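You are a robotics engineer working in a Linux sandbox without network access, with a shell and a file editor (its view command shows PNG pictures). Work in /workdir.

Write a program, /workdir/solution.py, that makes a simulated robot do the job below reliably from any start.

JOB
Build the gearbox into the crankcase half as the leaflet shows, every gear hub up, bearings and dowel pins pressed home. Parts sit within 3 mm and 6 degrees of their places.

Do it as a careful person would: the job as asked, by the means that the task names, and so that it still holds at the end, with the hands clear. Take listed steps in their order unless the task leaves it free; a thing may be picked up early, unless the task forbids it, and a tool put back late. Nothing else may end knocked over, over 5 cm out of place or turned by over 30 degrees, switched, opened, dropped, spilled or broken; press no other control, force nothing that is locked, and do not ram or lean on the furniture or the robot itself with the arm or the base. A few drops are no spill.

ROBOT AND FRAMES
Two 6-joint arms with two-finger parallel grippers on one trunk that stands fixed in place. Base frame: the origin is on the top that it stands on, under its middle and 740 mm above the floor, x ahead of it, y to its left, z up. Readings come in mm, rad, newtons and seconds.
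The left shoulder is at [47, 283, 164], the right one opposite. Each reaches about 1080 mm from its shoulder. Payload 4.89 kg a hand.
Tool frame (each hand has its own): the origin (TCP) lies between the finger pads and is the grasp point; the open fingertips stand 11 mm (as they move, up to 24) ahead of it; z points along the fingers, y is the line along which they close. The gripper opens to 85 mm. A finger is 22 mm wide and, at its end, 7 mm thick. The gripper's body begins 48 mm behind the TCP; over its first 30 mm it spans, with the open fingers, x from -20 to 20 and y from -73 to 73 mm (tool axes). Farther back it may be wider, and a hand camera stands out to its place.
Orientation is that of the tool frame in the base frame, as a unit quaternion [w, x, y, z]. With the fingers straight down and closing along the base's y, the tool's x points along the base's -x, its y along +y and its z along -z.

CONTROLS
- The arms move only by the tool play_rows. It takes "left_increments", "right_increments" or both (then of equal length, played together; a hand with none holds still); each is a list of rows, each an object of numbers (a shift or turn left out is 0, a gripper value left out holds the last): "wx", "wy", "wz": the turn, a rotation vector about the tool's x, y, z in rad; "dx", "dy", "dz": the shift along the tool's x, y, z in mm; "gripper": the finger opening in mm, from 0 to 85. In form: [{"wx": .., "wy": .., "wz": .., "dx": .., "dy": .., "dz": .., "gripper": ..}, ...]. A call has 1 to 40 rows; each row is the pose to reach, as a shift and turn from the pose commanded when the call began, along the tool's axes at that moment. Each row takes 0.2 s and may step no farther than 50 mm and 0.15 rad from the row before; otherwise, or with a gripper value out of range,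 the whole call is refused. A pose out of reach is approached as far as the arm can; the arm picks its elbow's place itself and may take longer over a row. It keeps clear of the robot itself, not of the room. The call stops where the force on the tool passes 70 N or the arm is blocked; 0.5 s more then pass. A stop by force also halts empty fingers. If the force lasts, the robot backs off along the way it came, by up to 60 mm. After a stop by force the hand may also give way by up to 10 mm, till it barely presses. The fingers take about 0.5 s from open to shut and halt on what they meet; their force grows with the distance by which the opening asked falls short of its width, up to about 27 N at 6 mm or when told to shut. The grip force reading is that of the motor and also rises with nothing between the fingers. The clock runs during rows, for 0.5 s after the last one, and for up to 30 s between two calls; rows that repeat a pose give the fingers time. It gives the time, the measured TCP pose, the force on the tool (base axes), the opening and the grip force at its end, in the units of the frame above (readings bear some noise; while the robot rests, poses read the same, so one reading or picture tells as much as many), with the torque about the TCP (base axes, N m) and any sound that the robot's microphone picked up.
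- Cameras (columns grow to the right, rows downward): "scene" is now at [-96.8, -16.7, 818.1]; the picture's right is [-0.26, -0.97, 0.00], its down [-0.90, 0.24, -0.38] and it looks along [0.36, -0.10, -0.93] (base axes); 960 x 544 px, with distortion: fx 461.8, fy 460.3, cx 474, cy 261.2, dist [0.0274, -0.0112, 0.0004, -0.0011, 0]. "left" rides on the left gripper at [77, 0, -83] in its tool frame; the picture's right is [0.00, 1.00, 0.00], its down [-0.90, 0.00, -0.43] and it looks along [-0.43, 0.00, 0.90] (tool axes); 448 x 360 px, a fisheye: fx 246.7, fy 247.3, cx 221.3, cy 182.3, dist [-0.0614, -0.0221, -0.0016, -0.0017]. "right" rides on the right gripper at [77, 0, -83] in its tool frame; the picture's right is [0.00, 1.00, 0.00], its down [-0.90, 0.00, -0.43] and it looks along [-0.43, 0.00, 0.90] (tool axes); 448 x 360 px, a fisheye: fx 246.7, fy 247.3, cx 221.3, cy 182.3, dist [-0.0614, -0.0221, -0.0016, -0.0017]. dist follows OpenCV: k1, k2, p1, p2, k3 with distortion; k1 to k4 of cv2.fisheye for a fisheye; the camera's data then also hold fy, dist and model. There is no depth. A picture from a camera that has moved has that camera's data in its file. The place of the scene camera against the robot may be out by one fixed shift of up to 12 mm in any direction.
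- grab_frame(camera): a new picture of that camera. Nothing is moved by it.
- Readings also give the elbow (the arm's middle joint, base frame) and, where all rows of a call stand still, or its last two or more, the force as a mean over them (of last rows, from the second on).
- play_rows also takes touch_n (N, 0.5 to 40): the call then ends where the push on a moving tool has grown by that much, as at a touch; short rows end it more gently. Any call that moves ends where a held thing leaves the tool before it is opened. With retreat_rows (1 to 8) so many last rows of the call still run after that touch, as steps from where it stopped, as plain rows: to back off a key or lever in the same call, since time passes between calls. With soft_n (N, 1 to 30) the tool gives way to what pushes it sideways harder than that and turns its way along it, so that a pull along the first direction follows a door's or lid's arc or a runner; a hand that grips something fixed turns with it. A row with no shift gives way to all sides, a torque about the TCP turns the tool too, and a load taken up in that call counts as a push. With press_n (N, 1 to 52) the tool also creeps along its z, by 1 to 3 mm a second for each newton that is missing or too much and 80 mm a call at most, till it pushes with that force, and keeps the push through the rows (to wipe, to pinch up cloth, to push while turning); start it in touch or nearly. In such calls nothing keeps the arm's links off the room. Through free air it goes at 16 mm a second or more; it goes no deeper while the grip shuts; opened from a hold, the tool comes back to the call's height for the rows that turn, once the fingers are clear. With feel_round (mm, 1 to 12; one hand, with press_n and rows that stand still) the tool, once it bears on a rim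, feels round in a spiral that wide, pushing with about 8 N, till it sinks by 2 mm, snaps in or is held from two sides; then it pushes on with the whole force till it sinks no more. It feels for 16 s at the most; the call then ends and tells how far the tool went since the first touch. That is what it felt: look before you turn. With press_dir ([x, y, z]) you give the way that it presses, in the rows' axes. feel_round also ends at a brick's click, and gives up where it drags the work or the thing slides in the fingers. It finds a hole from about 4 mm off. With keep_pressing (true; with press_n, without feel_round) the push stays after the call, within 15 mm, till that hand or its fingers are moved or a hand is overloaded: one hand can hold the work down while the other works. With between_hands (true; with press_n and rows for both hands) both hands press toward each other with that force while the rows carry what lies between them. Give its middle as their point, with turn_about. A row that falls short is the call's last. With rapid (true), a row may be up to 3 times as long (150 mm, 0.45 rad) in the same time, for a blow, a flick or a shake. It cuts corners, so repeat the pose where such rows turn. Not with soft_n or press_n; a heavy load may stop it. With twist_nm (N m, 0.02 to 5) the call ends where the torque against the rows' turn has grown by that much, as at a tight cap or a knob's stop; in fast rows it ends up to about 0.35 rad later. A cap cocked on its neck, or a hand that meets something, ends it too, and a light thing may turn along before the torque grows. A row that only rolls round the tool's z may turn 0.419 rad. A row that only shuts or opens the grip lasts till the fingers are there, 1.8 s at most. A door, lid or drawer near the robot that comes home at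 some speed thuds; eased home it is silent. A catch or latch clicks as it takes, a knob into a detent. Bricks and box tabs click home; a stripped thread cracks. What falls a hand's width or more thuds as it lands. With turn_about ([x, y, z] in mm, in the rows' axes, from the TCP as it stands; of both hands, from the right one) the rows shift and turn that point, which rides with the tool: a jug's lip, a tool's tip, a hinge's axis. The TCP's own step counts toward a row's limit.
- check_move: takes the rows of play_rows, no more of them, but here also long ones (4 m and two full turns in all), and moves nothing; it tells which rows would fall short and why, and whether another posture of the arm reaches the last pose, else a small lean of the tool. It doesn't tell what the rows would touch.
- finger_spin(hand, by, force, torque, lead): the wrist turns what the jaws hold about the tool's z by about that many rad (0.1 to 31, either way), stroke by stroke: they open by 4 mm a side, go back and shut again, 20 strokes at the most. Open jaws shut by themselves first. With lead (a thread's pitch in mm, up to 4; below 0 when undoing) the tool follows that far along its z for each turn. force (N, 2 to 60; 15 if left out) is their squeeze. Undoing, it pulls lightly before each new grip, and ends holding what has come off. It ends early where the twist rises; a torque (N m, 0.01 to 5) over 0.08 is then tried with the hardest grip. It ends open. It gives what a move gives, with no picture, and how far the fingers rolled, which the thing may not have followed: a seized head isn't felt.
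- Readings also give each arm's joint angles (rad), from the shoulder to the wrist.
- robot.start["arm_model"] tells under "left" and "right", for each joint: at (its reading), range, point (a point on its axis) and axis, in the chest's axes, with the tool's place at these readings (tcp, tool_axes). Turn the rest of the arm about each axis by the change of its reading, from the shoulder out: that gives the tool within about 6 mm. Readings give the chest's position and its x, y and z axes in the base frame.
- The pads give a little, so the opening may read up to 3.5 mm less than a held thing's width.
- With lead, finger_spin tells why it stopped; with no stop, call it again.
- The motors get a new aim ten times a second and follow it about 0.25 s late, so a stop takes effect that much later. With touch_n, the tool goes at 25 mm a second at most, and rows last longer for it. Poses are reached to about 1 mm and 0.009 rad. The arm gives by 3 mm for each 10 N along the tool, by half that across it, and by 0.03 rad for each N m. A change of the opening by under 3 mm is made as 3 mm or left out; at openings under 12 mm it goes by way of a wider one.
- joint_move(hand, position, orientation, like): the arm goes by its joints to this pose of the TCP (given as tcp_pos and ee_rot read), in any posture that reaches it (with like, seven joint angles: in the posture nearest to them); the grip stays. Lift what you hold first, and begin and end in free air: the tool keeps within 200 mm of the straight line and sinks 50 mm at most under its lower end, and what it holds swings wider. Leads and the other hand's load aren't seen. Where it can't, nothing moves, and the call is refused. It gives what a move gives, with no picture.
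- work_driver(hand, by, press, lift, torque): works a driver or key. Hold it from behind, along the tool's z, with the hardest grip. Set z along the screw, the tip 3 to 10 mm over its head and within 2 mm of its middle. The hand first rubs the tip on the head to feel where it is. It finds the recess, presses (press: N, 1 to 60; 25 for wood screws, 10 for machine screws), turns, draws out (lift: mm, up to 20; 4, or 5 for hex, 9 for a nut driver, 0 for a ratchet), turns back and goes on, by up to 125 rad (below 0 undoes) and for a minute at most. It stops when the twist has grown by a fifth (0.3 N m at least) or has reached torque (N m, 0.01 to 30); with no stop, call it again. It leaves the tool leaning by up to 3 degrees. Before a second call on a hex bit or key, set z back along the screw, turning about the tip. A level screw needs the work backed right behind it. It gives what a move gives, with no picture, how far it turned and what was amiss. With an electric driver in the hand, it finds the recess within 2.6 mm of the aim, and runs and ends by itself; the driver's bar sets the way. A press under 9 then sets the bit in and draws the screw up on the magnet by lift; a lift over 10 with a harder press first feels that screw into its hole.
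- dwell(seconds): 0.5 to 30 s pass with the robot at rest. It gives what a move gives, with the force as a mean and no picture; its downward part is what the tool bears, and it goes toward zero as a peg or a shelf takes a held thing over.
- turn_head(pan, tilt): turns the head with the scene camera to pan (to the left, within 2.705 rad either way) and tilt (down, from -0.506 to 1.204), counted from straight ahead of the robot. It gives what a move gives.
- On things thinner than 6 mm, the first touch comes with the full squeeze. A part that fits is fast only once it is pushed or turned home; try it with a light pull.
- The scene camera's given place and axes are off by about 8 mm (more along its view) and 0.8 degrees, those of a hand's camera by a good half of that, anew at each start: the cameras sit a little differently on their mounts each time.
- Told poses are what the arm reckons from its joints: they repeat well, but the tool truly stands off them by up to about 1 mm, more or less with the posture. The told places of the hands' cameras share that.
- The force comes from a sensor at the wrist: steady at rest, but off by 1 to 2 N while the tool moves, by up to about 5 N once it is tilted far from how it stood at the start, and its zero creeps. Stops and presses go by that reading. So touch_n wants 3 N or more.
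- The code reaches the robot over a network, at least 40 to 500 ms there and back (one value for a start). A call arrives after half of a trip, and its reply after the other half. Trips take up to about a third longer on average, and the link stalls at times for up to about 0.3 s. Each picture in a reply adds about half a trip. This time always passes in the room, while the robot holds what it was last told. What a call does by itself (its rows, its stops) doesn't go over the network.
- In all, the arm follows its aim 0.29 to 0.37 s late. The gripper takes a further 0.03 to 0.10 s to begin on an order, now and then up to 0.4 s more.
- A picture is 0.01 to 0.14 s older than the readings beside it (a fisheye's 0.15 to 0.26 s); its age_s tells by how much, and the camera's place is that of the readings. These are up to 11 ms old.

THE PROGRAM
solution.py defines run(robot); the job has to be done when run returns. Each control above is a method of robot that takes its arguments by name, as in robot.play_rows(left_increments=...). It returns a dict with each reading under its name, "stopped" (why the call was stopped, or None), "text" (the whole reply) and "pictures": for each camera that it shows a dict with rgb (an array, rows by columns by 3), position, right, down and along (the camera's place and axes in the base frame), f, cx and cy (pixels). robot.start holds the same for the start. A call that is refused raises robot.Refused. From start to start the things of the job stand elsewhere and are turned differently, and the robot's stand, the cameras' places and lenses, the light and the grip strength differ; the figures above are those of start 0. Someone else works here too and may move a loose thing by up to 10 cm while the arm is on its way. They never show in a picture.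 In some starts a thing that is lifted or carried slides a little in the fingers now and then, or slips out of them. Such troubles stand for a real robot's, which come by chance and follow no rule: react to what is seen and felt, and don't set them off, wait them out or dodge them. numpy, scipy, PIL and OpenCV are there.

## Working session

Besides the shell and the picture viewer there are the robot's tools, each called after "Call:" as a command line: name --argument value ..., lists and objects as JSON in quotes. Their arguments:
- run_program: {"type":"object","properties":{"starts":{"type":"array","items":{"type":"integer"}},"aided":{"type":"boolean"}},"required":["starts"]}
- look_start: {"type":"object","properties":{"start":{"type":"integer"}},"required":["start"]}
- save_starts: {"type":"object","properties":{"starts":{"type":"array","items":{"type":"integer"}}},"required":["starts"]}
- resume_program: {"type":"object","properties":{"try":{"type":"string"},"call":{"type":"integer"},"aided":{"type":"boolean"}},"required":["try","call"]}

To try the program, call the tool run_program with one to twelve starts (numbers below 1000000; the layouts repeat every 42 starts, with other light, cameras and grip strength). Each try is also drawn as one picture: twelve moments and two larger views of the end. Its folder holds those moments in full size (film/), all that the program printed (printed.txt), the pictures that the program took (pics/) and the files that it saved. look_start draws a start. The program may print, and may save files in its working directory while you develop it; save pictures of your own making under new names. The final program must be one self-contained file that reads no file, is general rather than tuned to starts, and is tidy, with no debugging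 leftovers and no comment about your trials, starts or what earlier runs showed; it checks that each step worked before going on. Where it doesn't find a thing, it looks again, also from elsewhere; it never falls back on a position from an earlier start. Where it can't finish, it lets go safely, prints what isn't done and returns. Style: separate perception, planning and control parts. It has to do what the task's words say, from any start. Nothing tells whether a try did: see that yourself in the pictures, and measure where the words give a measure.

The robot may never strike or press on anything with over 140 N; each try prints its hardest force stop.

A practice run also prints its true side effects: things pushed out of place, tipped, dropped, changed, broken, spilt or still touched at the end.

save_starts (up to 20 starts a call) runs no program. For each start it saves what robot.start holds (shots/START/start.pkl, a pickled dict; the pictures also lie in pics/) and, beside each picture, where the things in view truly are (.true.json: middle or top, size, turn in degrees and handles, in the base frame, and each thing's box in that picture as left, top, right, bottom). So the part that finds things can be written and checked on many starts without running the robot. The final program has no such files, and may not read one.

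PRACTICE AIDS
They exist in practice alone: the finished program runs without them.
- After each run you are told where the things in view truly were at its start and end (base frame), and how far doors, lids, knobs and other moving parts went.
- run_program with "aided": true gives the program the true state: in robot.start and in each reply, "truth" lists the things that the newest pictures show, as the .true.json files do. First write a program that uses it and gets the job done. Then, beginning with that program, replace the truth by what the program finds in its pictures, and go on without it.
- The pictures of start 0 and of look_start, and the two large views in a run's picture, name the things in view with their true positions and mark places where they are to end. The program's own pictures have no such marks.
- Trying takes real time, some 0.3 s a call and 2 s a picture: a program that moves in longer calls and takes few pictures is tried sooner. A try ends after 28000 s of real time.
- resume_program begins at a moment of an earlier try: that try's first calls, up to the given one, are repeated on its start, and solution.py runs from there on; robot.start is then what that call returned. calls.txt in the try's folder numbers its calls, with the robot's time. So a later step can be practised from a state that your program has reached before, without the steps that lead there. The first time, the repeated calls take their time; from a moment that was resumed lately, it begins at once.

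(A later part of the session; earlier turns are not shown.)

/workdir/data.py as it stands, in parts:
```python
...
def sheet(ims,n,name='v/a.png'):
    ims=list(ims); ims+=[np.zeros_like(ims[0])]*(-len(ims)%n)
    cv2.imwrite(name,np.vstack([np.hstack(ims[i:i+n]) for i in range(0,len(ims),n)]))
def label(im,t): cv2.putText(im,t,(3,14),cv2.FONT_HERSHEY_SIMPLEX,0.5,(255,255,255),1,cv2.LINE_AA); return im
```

Call:
run_program --starts '[100,101,102,103,104,105,106,107,108,109,110,111]'

```text
start 100: the program ran to its end; ended at 1025 s after 557 calls; force stops 0; side effects: none; picture: runs/024_start100/film.png
truly, at the start (base frame, mm): smallest black gear middle [310.0, 542.0, 9.0], turned -134.0 degrees; largest silver gear middle [491.0, -163.0, 9.0], turned -140.0 degrees; small black gear middle [279.0, 355.0, 9.0], turned -110.0 degrees; large silver gear middle [287.0, -91.0, 9.0], turned -133.0 degrees; large black gear middle [371.0, 284.0, 9.0], turned 8.0 degrees; small silver gear middle [154.0, -202.0, 9.0], turned 26.0 degrees; largest black gear middle [363.0, 393.0, 9.0], turned 156.0 degrees; smallest silver gear middle [160.0, 96.0, 9.0], turned -157.0 degrees; wide shift fork middle [485.0, 441.0, 8.0], turned 168.0 degrees; narrow shift fork middle [393.0, 52.0, 8.0], turned 144.0 degrees; shift drum middle [404.0, 495.0, 35.0], turned -178.0 degrees; small ball bearing middle [284.0, 432.0, 5.0], turned -12.0 degrees; large ball bearing middle [178.0, 12.0, 6.0], turned -101.0 degrees; dowel pin middle [189.0, 350.0, 5.0], turned -49.0 degrees; dowel pin middle [329.0, 465.0, 5.0], turned -93.0 degrees; gearbox leaflet middle [578.0, 145.0, 133.0], turned -91.0 degrees
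truly, at the end (base frame, mm): largest silver gear middle [255.0, 132.0, 35.0], turned -69.0 degrees; large silver gear middle [255.0, 132.0, 52.0], turned -65.0 degrees; large black gear middle [255.0, 184.0, 69.0], turned 78.0 degrees; small silver gear middle [255.0, 132.0, 69.0], turned 86.0 degrees; largest black gear middle [255.0, 184.0, 86.0], turned 156.0 degrees; smallest silver gear middle [255.0, 132.0, 86.0], turned -97.0 degrees; narrow shift fork middle [281.0, 170.0, 78.0], turned 150.0 degrees; shift drum middle [330.0, 158.0, 58.0], turned 161.0 degrees; small ball bearing middle [255.0, 184.0, 100.0], turned -14.0 degrees; large ball bearing middle [255.0, 132.0, 101.0], turned -33.0 degrees; dowel pin middle [255.0, 67.0, 50.0], turned -149.0 degrees; dowel pin middle [255.0, 241.0, 50.0], turned 31.0 degrees
the small black gear is not where it was; trying again
the dowel pin does not go into its place; trying again
the left arm has no way there; trying again
The gearbox is built.

start 101: the program ran to its end; ended at 635 s after 268 calls; force stops 0; side effects: none; picture: runs/024_start101/film.png
truly, at the start (base frame, mm): smallest black gear middle [405.0, 77.0, 9.0], turned 175.0 degrees; largest silver gear middle [457.0, -325.0, 9.0], turned 88.0 degrees; small black gear middle [120.0, 273.0, 9.0], turned 71.0 degrees; large silver gear middle [224.0, -295.0, 9.0], turned 145.0 degrees; large black gear middle [514.0, 226.0, 9.0], turned -12.0 degrees; small silver gear middle [105.0, -256.0, 9.0], turned 90.0 degrees; largest black gear middle [34.0, 281.0, 9.0], turned -63.0 degrees; smallest silver gear middle [343.0, -250.0, 9.0], turned -15.0 degrees; wide shift fork middle [248.0, 201.0, 8.0], turned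 -52.0 degrees; narrow shift fork middle [50.0, 121.0, 8.0], turned -113.0 degrees; shift drum middle [332.0, 233.0, 35.0], turned -118.0 degrees; small ball bearing middle [247.0, 443.0, 5.0], turned -128.0 degrees; large ball bearing middle [335.0, 0.0, 6.0], turned 60.0 degrees; dowel pin middle [414.0, 19.0, 5.0], turned -30.0 degrees; dowel pin middle [327.0, 297.0, 5.0], turned 136.0 degrees; gearbox leaflet middle [548.0, -56.0, 133.0], turned -90.0 degrees
truly, at the end (base frame, mm): largest silver gear middle [205.0, -18.0, 35.0], turned 98.0 degrees; small black gear middle [205.0, 34.0, 52.0], turned 75.0 degrees; large silver gear middle [205.0, -18.0, 52.0], turned -5.0 degrees; large black gear middle [514.0, 226.0, 9.0], turned -12.0 degrees; small silver gear middle [105.0, -256.0, 9.0], turned 90.0 degrees; largest black gear middle [34.0, 281.0, 9.0], turned -63.0 degrees; smallest silver gear middle [343.0, -250.0, 9.0], turned -15.0 degrees; wide shift fork middle [274.0, 128.0, 14.0], turned -90.0 degrees; narrow shift fork middle [50.0, 121.0, 8.0], turned -113.0 degrees; shift drum middle [332.0, 233.0, 35.0], turned -118.0 degrees; small ball bearing middle [247.0, 443.0, 5.0], turned -128.0 degrees; large ball bearing middle [335.0, 0.0, 6.0], turned 60.0 degrees; dowel pin middle [414.0, 19.0, 5.0], turned -30.0 degrees; dowel pin middle [327.0, 297.0, 5.0], turned 136.0 degrees
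the small black gear has slipped out; trying again
the small black gear has slipped out; trying again
the wide shift fork has slipped out; trying again
the wide shift fork is not where it was; trying again
Stopped: the wide shift fork is not to be found.
Not done: wide shift fork, large black gear, small silver gear, narrow shift fork, largest black gear, smallest silver gear, shift drum, small ball bearing, large ball bearing, dowel pin, dowel pin

start 102: the program ran to its end; ended at 1147 s after 589 calls; force stops 0; side effects: none; picture: runs/024_start102/film.png
truly, at the start (base frame, mm): smallest black gear middle [479.0, 249.0, 9.0], turned 142.0 degrees; largest silver gear middle [457.0, -131.0, 9.0], turned 138.0 degrees; small black gear middle [379.0, 496.0, 9.0], turned -161.0 degrees; large silver gear middle [182.0, 91.0, 9.0], turned 59.0 degrees; large black gear middle [360.0, 413.0, 9.0], turned 2.0 degrees; small silver gear middle [203.0, -160.0, 9.0], turned 22.0 degrees; largest black gear middle [194.0, 200.0, 9.0], turned 3.0 degrees; smallest silver gear middle [434.0, -13.0, 9.0], turned -42.0 degrees; wide shift fork middle [463.0, 188.0, 8.0], turned -169.0 degrees; narrow shift fork middle [499.0, 519.0, 8.0], turned 4.0 degrees; shift drum middle [444.0, 441.0, 35.0], turned -10.0 degrees; small ball bearing middle [384.0, 350.0, 5.0], turned -86.0 degrees; large ball bearing middle [442.0, 88.0, 6.0], turned 101.0 degrees; dowel pin middle [440.0, 642.0, 5.0], turned 13.0 degrees; dowel pin middle [295.0, 349.0, 5.0], turned -177.0 degrees; gearbox leaflet middle [648.0, 202.0, 133.0], turned -91.0 degrees
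truly, at the end (base frame, mm): largest silver gear middle [305.0, 182.0, 35.0], turned -155.0 degrees; small black gear middle [305.0, 234.0, 52.0], turned -103.0 degrees; large silver gear middle [305.0, 181.0, 52.0], turned 129.0 degrees; large black gear middle [305.0, 234.0, 69.0], turned 72.0 degrees; small silver gear middle [305.0, 181.0, 69.0], turned 82.0 degrees; largest black gear middle [305.0, 234.0, 86.0], turned 3.0 degrees; smallest silver gear middle [305.0, 182.0, 86.0], turned 16.0 degrees; wide shift fork middle [330.0, 196.0, 61.0], turned -150.0 degrees; narrow shift fork middle [331.0, 219.0, 78.0], turned 151.0 degrees; shift drum middle [380.0, 208.0, 58.0], turned -20.0 degrees; small ball bearing middle [305.0, 234.0, 100.0], turned -116.0 degrees; large ball bearing middle [305.0, 182.0, 101.0], turned 174.0 degrees; dowel pin middle [305.0, 291.0, 50.0], turned 56.0 degrees; dowel pin middle [305.0, 117.0, 50.0], turned -125.0 degrees
the wide shift fork is not where it was; trying again
the dowel pin does not go into its place; trying again
the dowel pin does not go into its place; trying again
The gearbox is built.

start 103: the program ran to its end; ended at 1271 s after 662 calls; force stops 0; side effects: none; picture: runs/024_start103/film.png
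truly, at the start (base frame, mm): smallest black gear middle [345.0, 96.0, 9.0], turned -89.0 degrees; largest silver gear middle [274.0, -284.0, 9.0], turned 145.0 degrees; small black gear middle [535.0, 225.0, 9.0], turned -33.0 degrees; large silver gear middle [261.0, -160.0, 9.0], turned -121.0 degrees; large black gear middle [227.0, 323.0, 9.0], turned 143.0 degrees; small silver gear middle [108.0, -293.0, 9.0], turned 99.0 degrees; largest black gear middle [417.0, 273.0, 9.0], turned 5.0 degrees; smallest silver gear middle [31.0, -128.0, 9.0], turned -75.0 degrees; wide shift fork middle [362.0, -61.0, 8.0], turned -115.0 degrees; narrow shift fork middle [208.0, 229.0, 8.0], turned 124.0 degrees; shift drum middle [89.0, -58.0, 35.0], turned 56.0 degrees; small ball bearing middle [325.0, 213.0, 5.0], turned -20.0 degrees; large ball bearing middle [398.0, -245.0, 6.0], turned -156.0 degrees; dowel pin middle [77.0, 204.0, 5.0], turned 88.0 degrees; dowel pin middle [152.0, 208.0, 5.0], turned 27.0 degrees; gearbox leaflet middle [545.0, -68.0, 133.0], turned -90.0 degrees
truly, at the end (base frame, mm): largest silver gear middle [205.0, -18.0, 35.0], turned -150.0 degrees; large silver gear middle [205.0, -18.0, 52.0], turned -51.0 degrees; large black gear middle [205.0, 34.0, 69.0], turned -147.0 degrees; small silver gear middle [205.0, -18.0, 69.0], turned -91.0 degrees; largest black gear middle [205.0, 34.0, 86.0], turned 5.0 degrees; smallest silver gear middle [205.0, -18.0, 86.0], turned -85.0 degrees; wide shift fork middle [230.0, -4.0, 61.0], turned -150.0 degrees; narrow shift fork middle [231.0, 20.0, 78.0], turned 150.0 degrees; shift drum middle [280.0, 8.0, 58.0], turned -114.0 degrees; small ball bearing middle [205.0, 34.0, 100.0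], turned -18.0 degrees; large ball bearing middle [205.0, -18.0, 101.0], turned -91.0 degrees; dowel pin middle [205.0, 91.0, 50.0], turned -105.0 degrees; dowel pin middle [205.0, -83.0, 50.0], turned -47.0 degrees
the small black gear has slipped out; trying again
the dowel pin does not go into its place; trying again
the dowel pin does not go into its place; trying again
The gearbox is built.

start 104: the program ran to its end; ended at 1097 s after 548 calls; force stops 0; side effects: none; picture: runs/024_start104/film.png
truly, at the start (base frame, mm): smallest black gear middle [323.0, 62.0, 9.0], turned 84.0 degrees; largest silver gear middle [331.0, -350.0, 9.0], turned -79.0 degrees; small black gear middle [143.0, 205.0, 9.0], turned -74.0 degrees; large silver gear middle [91.0, -55.0, 9.0], turned -3.0 degrees; large black gear middle [124.0, 130.0, 9.0], turned 56.0 degrees; small silver gear middle [78.0, -215.0, 9.0], turned 160.0 degrees; largest black gear middle [410.0, 344.0, 9.0], turned 130.0 degrees; smallest silver gear middle [432.0, -323.0, 9.0], turned 38.0 degrees; wide shift fork middle [265.0, -148.0, 8.0], turned 8.0 degrees; narrow shift fork middle [325.0, -58.0, 8.0], turned -121.0 degrees; shift drum middle [222.0, 415.0, 35.0], turned 119.0 degrees; small ball bearing middle [290.0, 276.0, 5.0], turned 47.0 degrees; large ball bearing middle [201.0, -217.0, 6.0], turned 15.0 degrees; dowel pin middle [119.0, 289.0, 5.0], turned -95.0 degrees; dowel pin middle [352.0, 232.0, 5.0], turned -173.0 degrees; gearbox leaflet middle [533.0, 58.0, 133.0], turned -85.0 degrees
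truly, at the end (base frame, mm): 
the dowel pin lies otherwise than thought; trying again
the fingers met something beside the dowel pin; trying again
the fingers met something beside the dowel pin; trying again
The gearbox is built.

start 105: the program ran to its end; ended at 1058 s after 514 calls; force stops 0; side effects: none; picture: runs/024_start105/film.png
truly, at the start (base frame, mm): smallest black gear middle [401.0, 330.0, 9.0], turned 83.0 degrees; largest silver gear middle [149.0, -133.0, 9.0], turned 25.0 degrees; small black gear middle [116.0, 282.0, 9.0], turned 59.0 degrees; large silver gear middle [385.0, -7.0, 9.0], turned 8.0 degrees; large black gear middle [94.0, 189.0, 9.0], turned -94.0 degrees; small silver gear middle [250.0, -271.0, 9.0], turned -128.0 degrees; largest black gear middle [322.0, 302.0, 9.0], turned 102.0 degrees; smallest silver gear middle [406.0, -200.0, 9.0], turned -175.0 degrees; wide shift fork middle [86.0, 88.0, 8.0], turned -73.0 degrees; narrow shift fork middle [360.0, 169.0, 8.0], turned -67.0 degrees; shift drum middle [517.0, 413.0, 35.0], turned -43.0 degrees; small ball bearing middle [219.0, 340.0, 5.0], turned 140.0 degrees; large ball bearing middle [300.0, 39.0, 6.0], turned 169.0 degrees; dowel pin middle [306.0, 363.0, 5.0], turned -66.0 degrees; dowel pin middle [359.0, 80.0, 5.0], turned 177.0 degrees; gearbox leaflet middle [542.0, 100.0, 133.0], turned -90.0 degrees
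truly, at the end (base frame, mm): 
the narrow shift fork has slipped out; trying again
The gearbox is built.

start 106: the program ran to its end; ended at 1012 s after 546 calls; force stops 0; side effects: none; picture: runs/024_start106/film.png
truly, at the start (base frame, mm): smallest black gear middle [117.0, 307.0, 9.0], turned 52.0 degrees; largest silver gear middle [344.0, -204.0, 9.0], turned 101.0 degrees; small black gear middle [322.0, 483.0, 9.0], turned 90.0 degrees; large silver gear middle [194.0, -131.0, 9.0], turned 12.0 degrees; large black gear middle [281.0, 320.0, 9.0], turned -154.0 degrees; small silver gear middle [457.0, -161.0, 9.0], turned -92.0 degrees; largest black gear middle [371.0, 392.0, 9.0], turned 117.0 degrees; smallest silver gear middle [149.0, 72.0, 9.0], turned -5.0 degrees; wide shift fork middle [393.0, 52.0, 8.0], turned -31.0 degrees; narrow shift fork middle [419.0, 178.0, 8.0], turned -88.0 degrees; shift drum middle [276.0, 399.0, 35.0], turned -61.0 degrees; small ball bearing middle [346.0, 228.0, 5.0], turned 110.0 degrees; large ball bearing middle [246.0, -233.0, 6.0], turned 118.0 degrees; dowel pin middle [511.0, 386.0, 5.0], turned -137.0 degrees; dowel pin middle [268.0, 499.0, 5.0], turned 52.0 degrees; gearbox leaflet middle [592.0, 100.0, 133.0], turned -90.0 degrees
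truly, at the end (base frame, mm): 
the large ball bearing does not go into its place; trying again
The gearbox is built.

start 107: the program ran to its end; ended at 1181 s after 587 calls; force stops 0; side effects: none; picture: runs/024_start107/film.png
truly, at the start (base frame, mm): smallest black gear middle [172.0, 262.0, 9.0], turned 137.0 degrees; largest silver gear middle [421.0, -161.0, 9.0], turned 7.0 degrees; small black gear middle [479.0, 317.0, 9.0], turned -131.0 degrees; large silver gear middle [223.0, -17.0, 9.0], turned -90.0 degrees; large black gear middle [326.0, 40.0, 9.0], turned -126.0 degrees; small silver gear middle [211.0, -162.0, 9.0], turned -70.0 degrees; largest black gear middle [421.0, 405.0, 9.0], turned 1.0 degrees; smallest silver gear middle [175.0, 135.0, 9.0], turned -148.0 degrees; wide shift fork middle [482.0, 147.0, 8.0], turned -71.0 degrees; narrow shift fork middle [361.0, 542.0, 8.0], turned -30.0 degrees; shift drum middle [426.0, 225.0, 35.0], turned 28.0 degrees; small ball bearing middle [519.0, 550.0, 5.0], turned -39.0 degrees; large ball bearing middle [403.0, 32.0, 6.0], turned 37.0 degrees; dowel pin middle [546.0, 480.0, 5.0], turned 109.0 degrees; dowel pin middle [225.0, 524.0, 5.0], turned -128.0 degrees; gearbox leaflet middle [635.0, 209.0, 133.0], turned -89.0 degrees
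truly, at the end (base frame, mm): 
the small silver gear is not where it was; trying again
the dowel pin does not go into its place; trying again
the dowel pin does not go into its place; trying again
The gearbox is built.

start 108: the program ran to its end; ended at 876 s after 517 calls; force stops 1, the hardest at 70 N; side effects: none; picture: runs/024_start108/film.png
truly, at the start (base frame, mm): smallest black gear middle [473.0, 483.0, 9.0], turned -29.0 degrees; largest silver gear middle [214.0, -92.0, 9.0], turned 165.0 degrees; small black gear middle [483.0, 211.0, 9.0], turned 115.0 degrees; large silver gear middle [378.0, -19.0, 9.0], turned 0.0 degrees; large black gear middle [371.0, 526.0, 9.0], turned -37.0 degrees; small silver gear middle [478.0, 133.0, 9.0], turned -96.0 degrees; largest black gear middle [397.0, 631.0, 9.0], turned 32.0 degrees; smallest silver gear middle [501.0, -158.0, 9.0], turned -108.0 degrees; wide shift fork middle [126.0, 194.0, 8.0], turned 78.0 degrees; narrow shift fork middle [255.0, 391.0, 8.0], turned 126.0 degrees; shift drum middle [197.0, 286.0, 35.0], turned 44.0 degrees; small ball bearing middle [178.0, 448.0, 5.0], turned 76.0 degrees; large ball bearing middle [457.0, -74.0, 6.0], turned -86.0 degrees; dowel pin middle [376.0, 378.0, 5.0], turned 97.0 degrees; dowel pin middle [529.0, 475.0, 5.0], turned 7.0 degrees; gearbox leaflet middle [637.0, 141.0, 133.0], turned -89.0 degrees
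truly, at the end (base frame, mm): 
the grip on the small silver gear is not right; trying again
The gearbox is built.

start 109: the program ran to its end; ended at 884 s after 503 calls; force stops 0; side effects: none; picture: runs/024_start109/film.png
truly, at the start (base frame, mm): smallest black gear middle [364.0, 20.0, 9.0], turned 19.0 degrees; largest silver gear middle [350.0, -507.0, 9.0], turned 176.0 degrees; small black gear middle [44.0, -79.0, 9.0], turned 73.0 degrees; large silver gear middle [230.0, -412.0, 9.0], turned 125.0 degrees; large black gear middle [308.0, 176.0, 9.0], turned 161.0 degrees; small silver gear middle [142.0, -558.0, 9.0], turned -77.0 degrees; largest black gear middle [423.0, 176.0, 9.0], turned -11.0 degrees; smallest silver gear middle [328.0, -115.0, 9.0], turned 63.0 degrees; wide shift fork middle [353.0, -294.0, 8.0], turned -107.0 degrees; narrow shift fork middle [210.0, -27.0, 8.0], turned 143.0 degrees; shift drum middle [431.0, 71.0, 35.0], turned 171.0 degrees; small ball bearing middle [209.0, 132.0, 5.0], turned -88.0 degrees; large ball bearing middle [356.0, -416.0, 6.0], turned -9.0 degrees; dowel pin middle [233.0, 83.0, 5.0], turned -56.0 degrees; dowel pin middle [295.0, -22.0, 5.0], turned -15.0 degrees; gearbox leaflet middle [533.0, -193.0, 133.0], turned -87.0 degrees
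truly, at the end (base frame, mm): smallest black gear middle [205.0, -166.0, 35.0], turned 71.0 degrees; largest silver gear middle [205.0, -218.0, 35.0], turned -115.0 degrees; small black gear middle [205.0, -165.0, 52.0], turned 45.0 degrees; large silver gear middle [205.0, -218.0, 52.0], turned 35.0 degrees; large black gear middle [205.0, -166.0, 69.0], turned -128.0 degrees; small silver gear middle [205.0, -218.0, 69.0], turned -128.0 degrees; largest black gear middle [205.0, -165.0, 86.0], turned -11.0 degrees; smallest silver gear middle [205.0, -218.0, 86.0], turned 125.0 degrees; wide shift fork middle [231.0, -204.0, 61.0], turned -149.0 degrees; narrow shift fork middle [231.0, -180.0, 78.0], turned 150.0 degrees; shift drum middle [280.0, -192.0, 58.0], turned 90.0 degrees; small ball bearing middle [205.0, -166.0, 100.0], turned -87.0 degrees; large ball bearing middle [205.0, -218.0, 101.0], turned 57.0 degrees; dowel pin middle [205.0, -109.0, 50.0], turned 66.0 degrees; dowel pin middle [205.0, -283.0, 50.0], turned 35.0 degrees
The gearbox is built.

start 110: the program ran to its end; ended at 887 s after 486 calls; force stops 0; side effects: none; picture: runs/024_start110/film.png
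truly, at the start (base frame, mm): smallest black gear middle [127.0, 243.0, 9.0], turned -84.0 degrees; largest silver gear middle [305.0, -514.0, 9.0], turned 80.0 degrees; small black gear middle [64.0, -68.0, 9.0], turned -175.0 degrees; large silver gear middle [95.0, -223.0, 9.0], turned -71.0 degrees; large black gear middle [365.0, -130.0, 9.0], turned -61.0 degrees; small silver gear middle [232.0, -359.0, 9.0], turned -37.0 degrees; largest black gear middle [97.0, 123.0, 9.0], turned -132.0 degrees; smallest silver gear middle [323.0, -235.0, 9.0], turned -143.0 degrees; wide shift fork middle [447.0, 153.0, 8.0], turned -14.0 degrees; narrow shift fork middle [324.0, 68.0, 8.0], turned 156.0 degrees; shift drum middle [238.0, -269.0, 35.0], turned -55.0 degrees; small ball bearing middle [337.0, -36.0, 5.0], turned 8.0 degrees; large ball bearing middle [346.0, -334.0, 6.0], turned 16.0 degrees; dowel pin middle [245.0, 138.0, 5.0], turned -154.0 degrees; dowel pin middle [363.0, 208.0, 5.0], turned -50.0 degrees; gearbox leaflet middle [546.0, -117.0, 133.0], turned -91.0 degrees
truly, at the end (base frame, mm): smallest black gear middle [205.0, -66.0, 35.0], turned -156.0 degrees; largest silver gear middle [205.0, -118.0, 35.0], turned 145.0 degrees; small black gear middle [205.0, -66.0, 52.0], turned 145.0 degrees; large silver gear middle [205.0, -118.0, 52.0], turned 98.0 degrees; large black gear middle [205.0, -66.0, 69.0], turned 8.0 degrees; small silver gear middle [205.0, -118.0, 69.0], turned -26.0 degrees; largest black gear middle [205.0, -65.0, 86.0], turned -134.0 degrees; smallest silver gear middle [205.0, -118.0, 86.0], turned -83.0 degrees; wide shift fork middle [230.0, -104.0, 61.0], turned -150.0 degrees; narrow shift fork middle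 [231.0, -80.0, 78.0], turned 150.0 degrees; shift drum middle [280.0, -92.0, 58.0], turned -110.0 degrees; small ball bearing middle [205.0, -66.0, 100.0], turned -2.0 degrees; large ball bearing middle [205.0, -118.0, 101.0], turned 86.0 degrees; dowel pin middle [205.0, -9.0, 50.0], turned 83.0 degrees; dowel pin middle [205.0, -183.0, 50.0], turned -110.0 degrees
The gearbox is built.

start 111: the program ran to its end; ended at 1042 s after 539 calls; force stops 0; side effects: none; picture: runs/024_start111/film.png
truly, at the start (base frame, mm): smallest black gear middle [338.0, 239.0, 9.0], turned -122.0 degrees; largest silver gear middle [429.0, -410.0, 9.0], turned 154.0 degrees; small black gear middle [397.0, 254.0, 9.0], turned 163.0 degrees; large silver gear middle [254.0, -282.0, 9.0], turned -109.0 degrees; large black gear middle [294.0, 57.0, 9.0], turned 177.0 degrees; small silver gear middle [287.0, -476.0, 9.0], turned 138.0 degrees; largest black gear middle [123.0, 269.0, 9.0], turned -141.0 degrees; smallest silver gear middle [88.0, -232.0, 9.0], turned 58.0 degrees; wide shift fork middle [386.0, -23.0, 8.0], turned 96.0 degrees; narrow shift fork middle [164.0, 146.0, 8.0], turned -122.0 degrees; shift drum middle [212.0, 60.0, 35.0], turned -104.0 degrees; small ball bearing middle [202.0, 240.0, 5.0], turned 154.0 degrees; large ball bearing middle [338.0, -107.0, 6.0], turned 160.0 degrees; dowel pin middle [73.0, -117.0, 5.0], turned 20.0 degrees; dowel pin middle [138.0, 61.0, 5.0], turned -84.0 degrees; gearbox leaflet middle [542.0, -100.0, 133.0], turned -90.0 degrees
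truly, at the end (base frame, mm): smallest black gear middle [205.0, -66.0, 35.0], turned -3.0 degrees; largest silver gear middle [205.0, -118.0, 35.0], turned -136.0 degrees; small black gear middle [205.0, -66.0, 52.0], turned -136.0 degrees; large silver gear middle [205.0, -119.0, 52.0], turned -126.0 degrees; large black gear middle [205.0, -66.0, 69.0], turned -113.0 degrees; small silver gear middle [205.0, -118.0, 69.0], turned -32.0 degrees; largest black gear middle [205.0, -66.0, 86.0], turned 167.0 degrees; smallest silver gear middle [205.0, -118.0, 86.0], turned 178.0 degrees; wide shift fork middle [230.0, -104.0, 61.0], turned -149.0 degrees; narrow shift fork middle [231.0, -80.0, 78.0], turned 150.0 degrees; shift drum middle [280.0, -92.0, 58.0], turned -139.0 degrees; small ball bearing middle [205.0, -66.0, 100.0], turned 155.0 degrees; large ball bearing middle [205.0, -118.0, 101.0], turned 84.0 degrees; dowel pin middle [205.0, -183.0, 50.0], turned -33.0 degrees; dowel pin middle [205.0, -9.0, 50.0], turned 113.0 degrees
the large ball bearing is not where it was; trying again
the right arm fell short; trying again
The gearbox is built.
```

View /workdir/runs/024_start104/film.png

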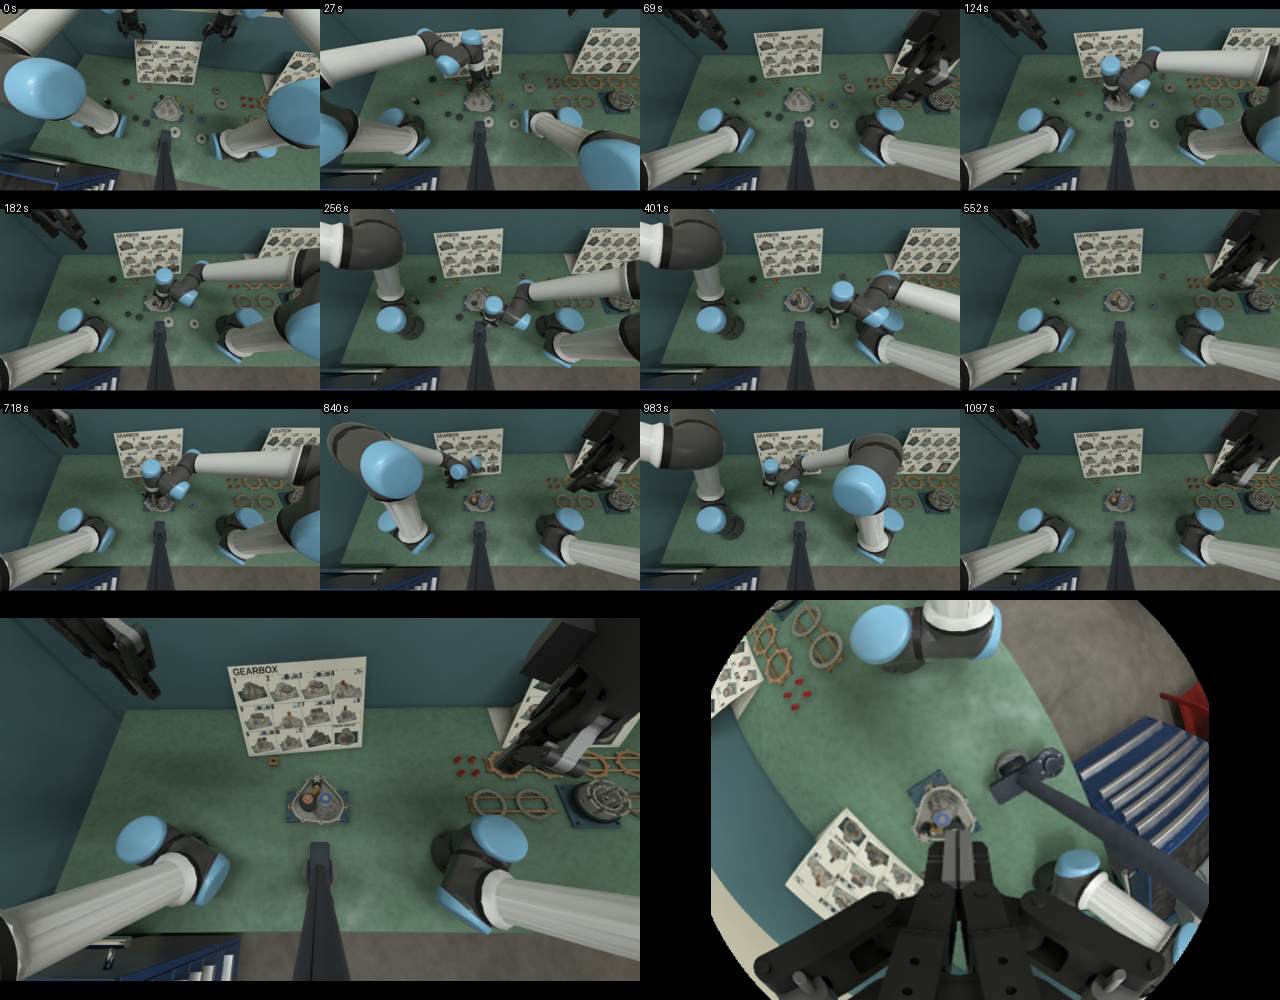

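```bash
cd /workdir; ls runs/024_start104 runs/024_start104/film; ls runs/024_start104/pics | tail -5; tail -5 runs/024_start104/calls.txt | cut -c1-300; grep -n -i "force on\|short" runs/024_start1*/calls.txt | cut -c1-260 | head -20
```

```text
runs/024_start104:
calls.txt
film
film.png
pics
printed.txt
solution.py

runs/024_start104/film:
00_0s.png
01_27s.png
02_69s.png
03_124s.png
04_182s.png
05_256s.png
06_401s.png
07_552s.png
08_718s.png
09_840s.png
10_983s.png
11_1097s.png
573_right.png
575_right.json
575_right.png
584_right.json
584_right.png
544 1088.7 s play_rows
545 1090.2 s play_rows
546 1092.0 s play_rows
547 1093.5 s play_rows
548 1097.2 s play_rows
```

```bash
cd /workdir && cat > endview.py <<'E'
import sys,glob,json,cv2,numpy as np
from devrun import *
from data import sheet,label
ims=[]
for run in sys.argv[1:]:
    d=glob.glob(f'runs/*_start{run}')[-1] if '_' not in run else 'runs/'+run
    f=sorted(glob.glob(d+'/pics/*.png'),key=lambda f:int(f.split('/')[-1].split('_')[0])); f=[x for x in f if 'scene' not in x]
    a=cv2.imread(f[-1]); a=(255*(a/255)**0.7).astype(np.uint8)
    e=cv2.imread(sorted(glob.glob(d+'/film/*.png'))[-1]); e=(255*(e/255)**0.7).astype(np.uint8)
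    b=e.astype(int); m=(b[...,0]-b[...,2]>45)&(b[...,1]<b[...,0]-35); m[:150]=0; m[400:]=0; m[:,:380]=0; m[:,580:]=0
    y,x=np.nonzero(m); cy,cx=(int(np.median(y)),int(np.median(x))) if len(y) else (270,480)
    c=cv2.resize(e[cy-55:cy+55,cx-78:cx+59],(448,360),interpolation=cv2.INTER_CUBIC)
    ims+=[label(a,run),c]
sheet(ims,4)
E
python endview.py 104 105 106 107 108 100
```

```text
(no output)
```

View /workdir/v/a.png

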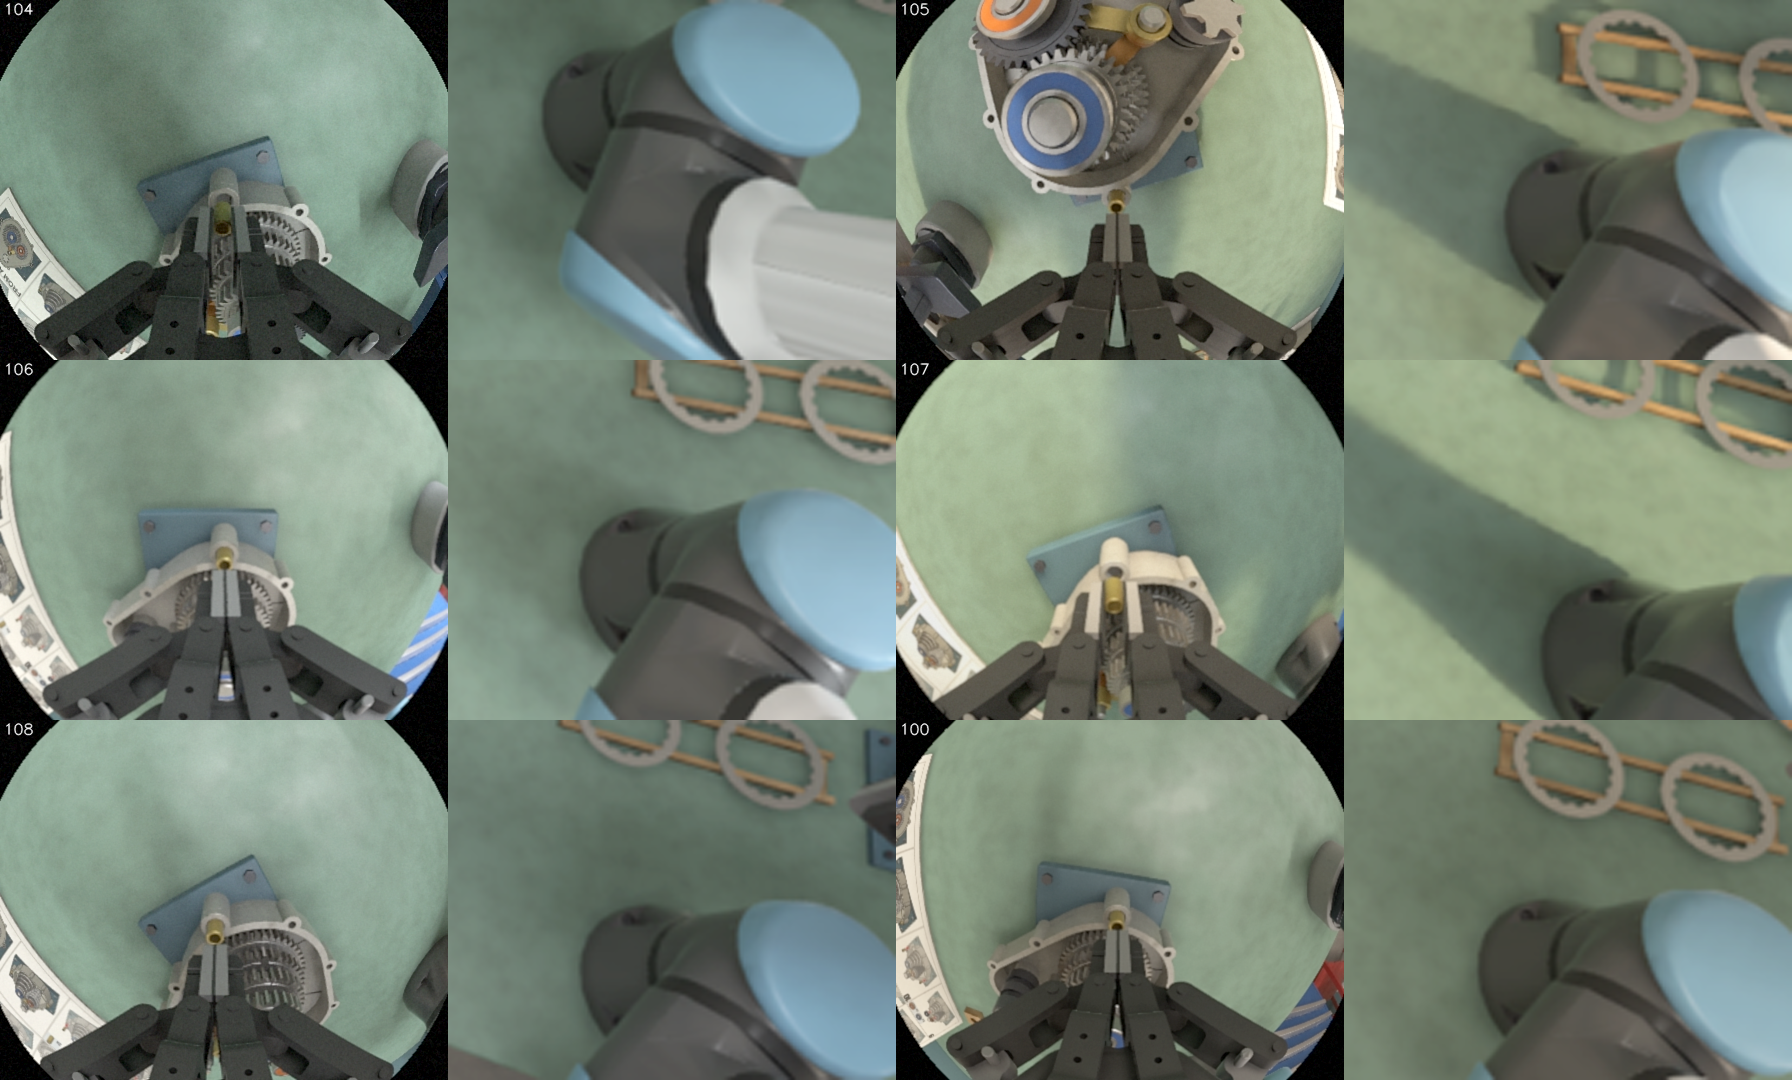

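```bash
cd /workdir && cat > pics.py <<'E'
import sys,glob,cv2,numpy as np
from data import sheet,label
d='runs/'+sys.argv[1]; f=sorted(glob.glob(d+'/pics/*.png'),key=lambda f:int(f.split('/')[-1].split('_')[0]))
lo,hi=int(sys.argv[2]),int(sys.argv[3]); f=[x for x in f if lo<=int(x.split('/')[-1].split('_')[0])<=hi]
print(len(f))
sheet([label(cv2.resize((255*(cv2.imread(x)/255)**0.7).astype(np.uint8),(448,360)),x.split('/')[-1]) for x in f[:16]],4)
E
ls runs/024_start101/pics/*.png | sed 's/.*\///' | sort -n | tr '\n' ' '; python pics.py 024_start101 195 240
```

```text
000_left.png 000_right.png 000_scene.png 004_scene.png 007_scene.png 011_left.png 014_left.png 016_left.png 019_left.png 022_left.png 028_right.png 031_right.png 033_right.png 036_right.png 038_right.png 043_scene.png 046_left.png 049_right.png 052_left.png 054_right.png 057_left.png 061_right.png 064_right.png 066_right.png 077_right.png 094_right.png 096_right.png 108_right.png 124_right.png 126_right.png 139_scene.png 141_right.png 143_right.png 145_right.png 158_scene.png 160_right.png 162_right.png 164_right.png 175_right.png 192_right.png 195_right.png 211_right.png 213_right.png 225_right.png 242_left.png 244_left.png 256_scene.png 258_left.png 260_left.png 262_scene.png 264_left.png 266_left.png 268_left.png 270_left.png 273_left.png 275_right.png 277_left.png 279_left.png 281_left.png 285_left.png 287_right.png 289_right.png 291_right.png 293_right.png 295_right.png 299_right.png 301_right.png 303_right.png 305_left.png 308_right.png 4
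```

View /workdir/v/a.png

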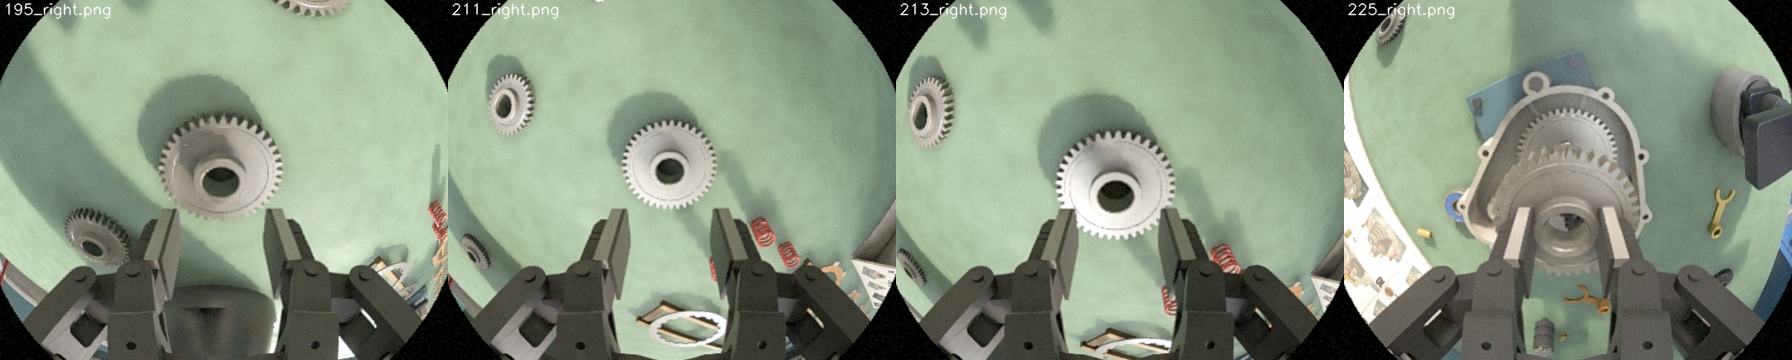

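```bash
cd /workdir && python pics.py 024_start101 242 275
```

```text
12
```

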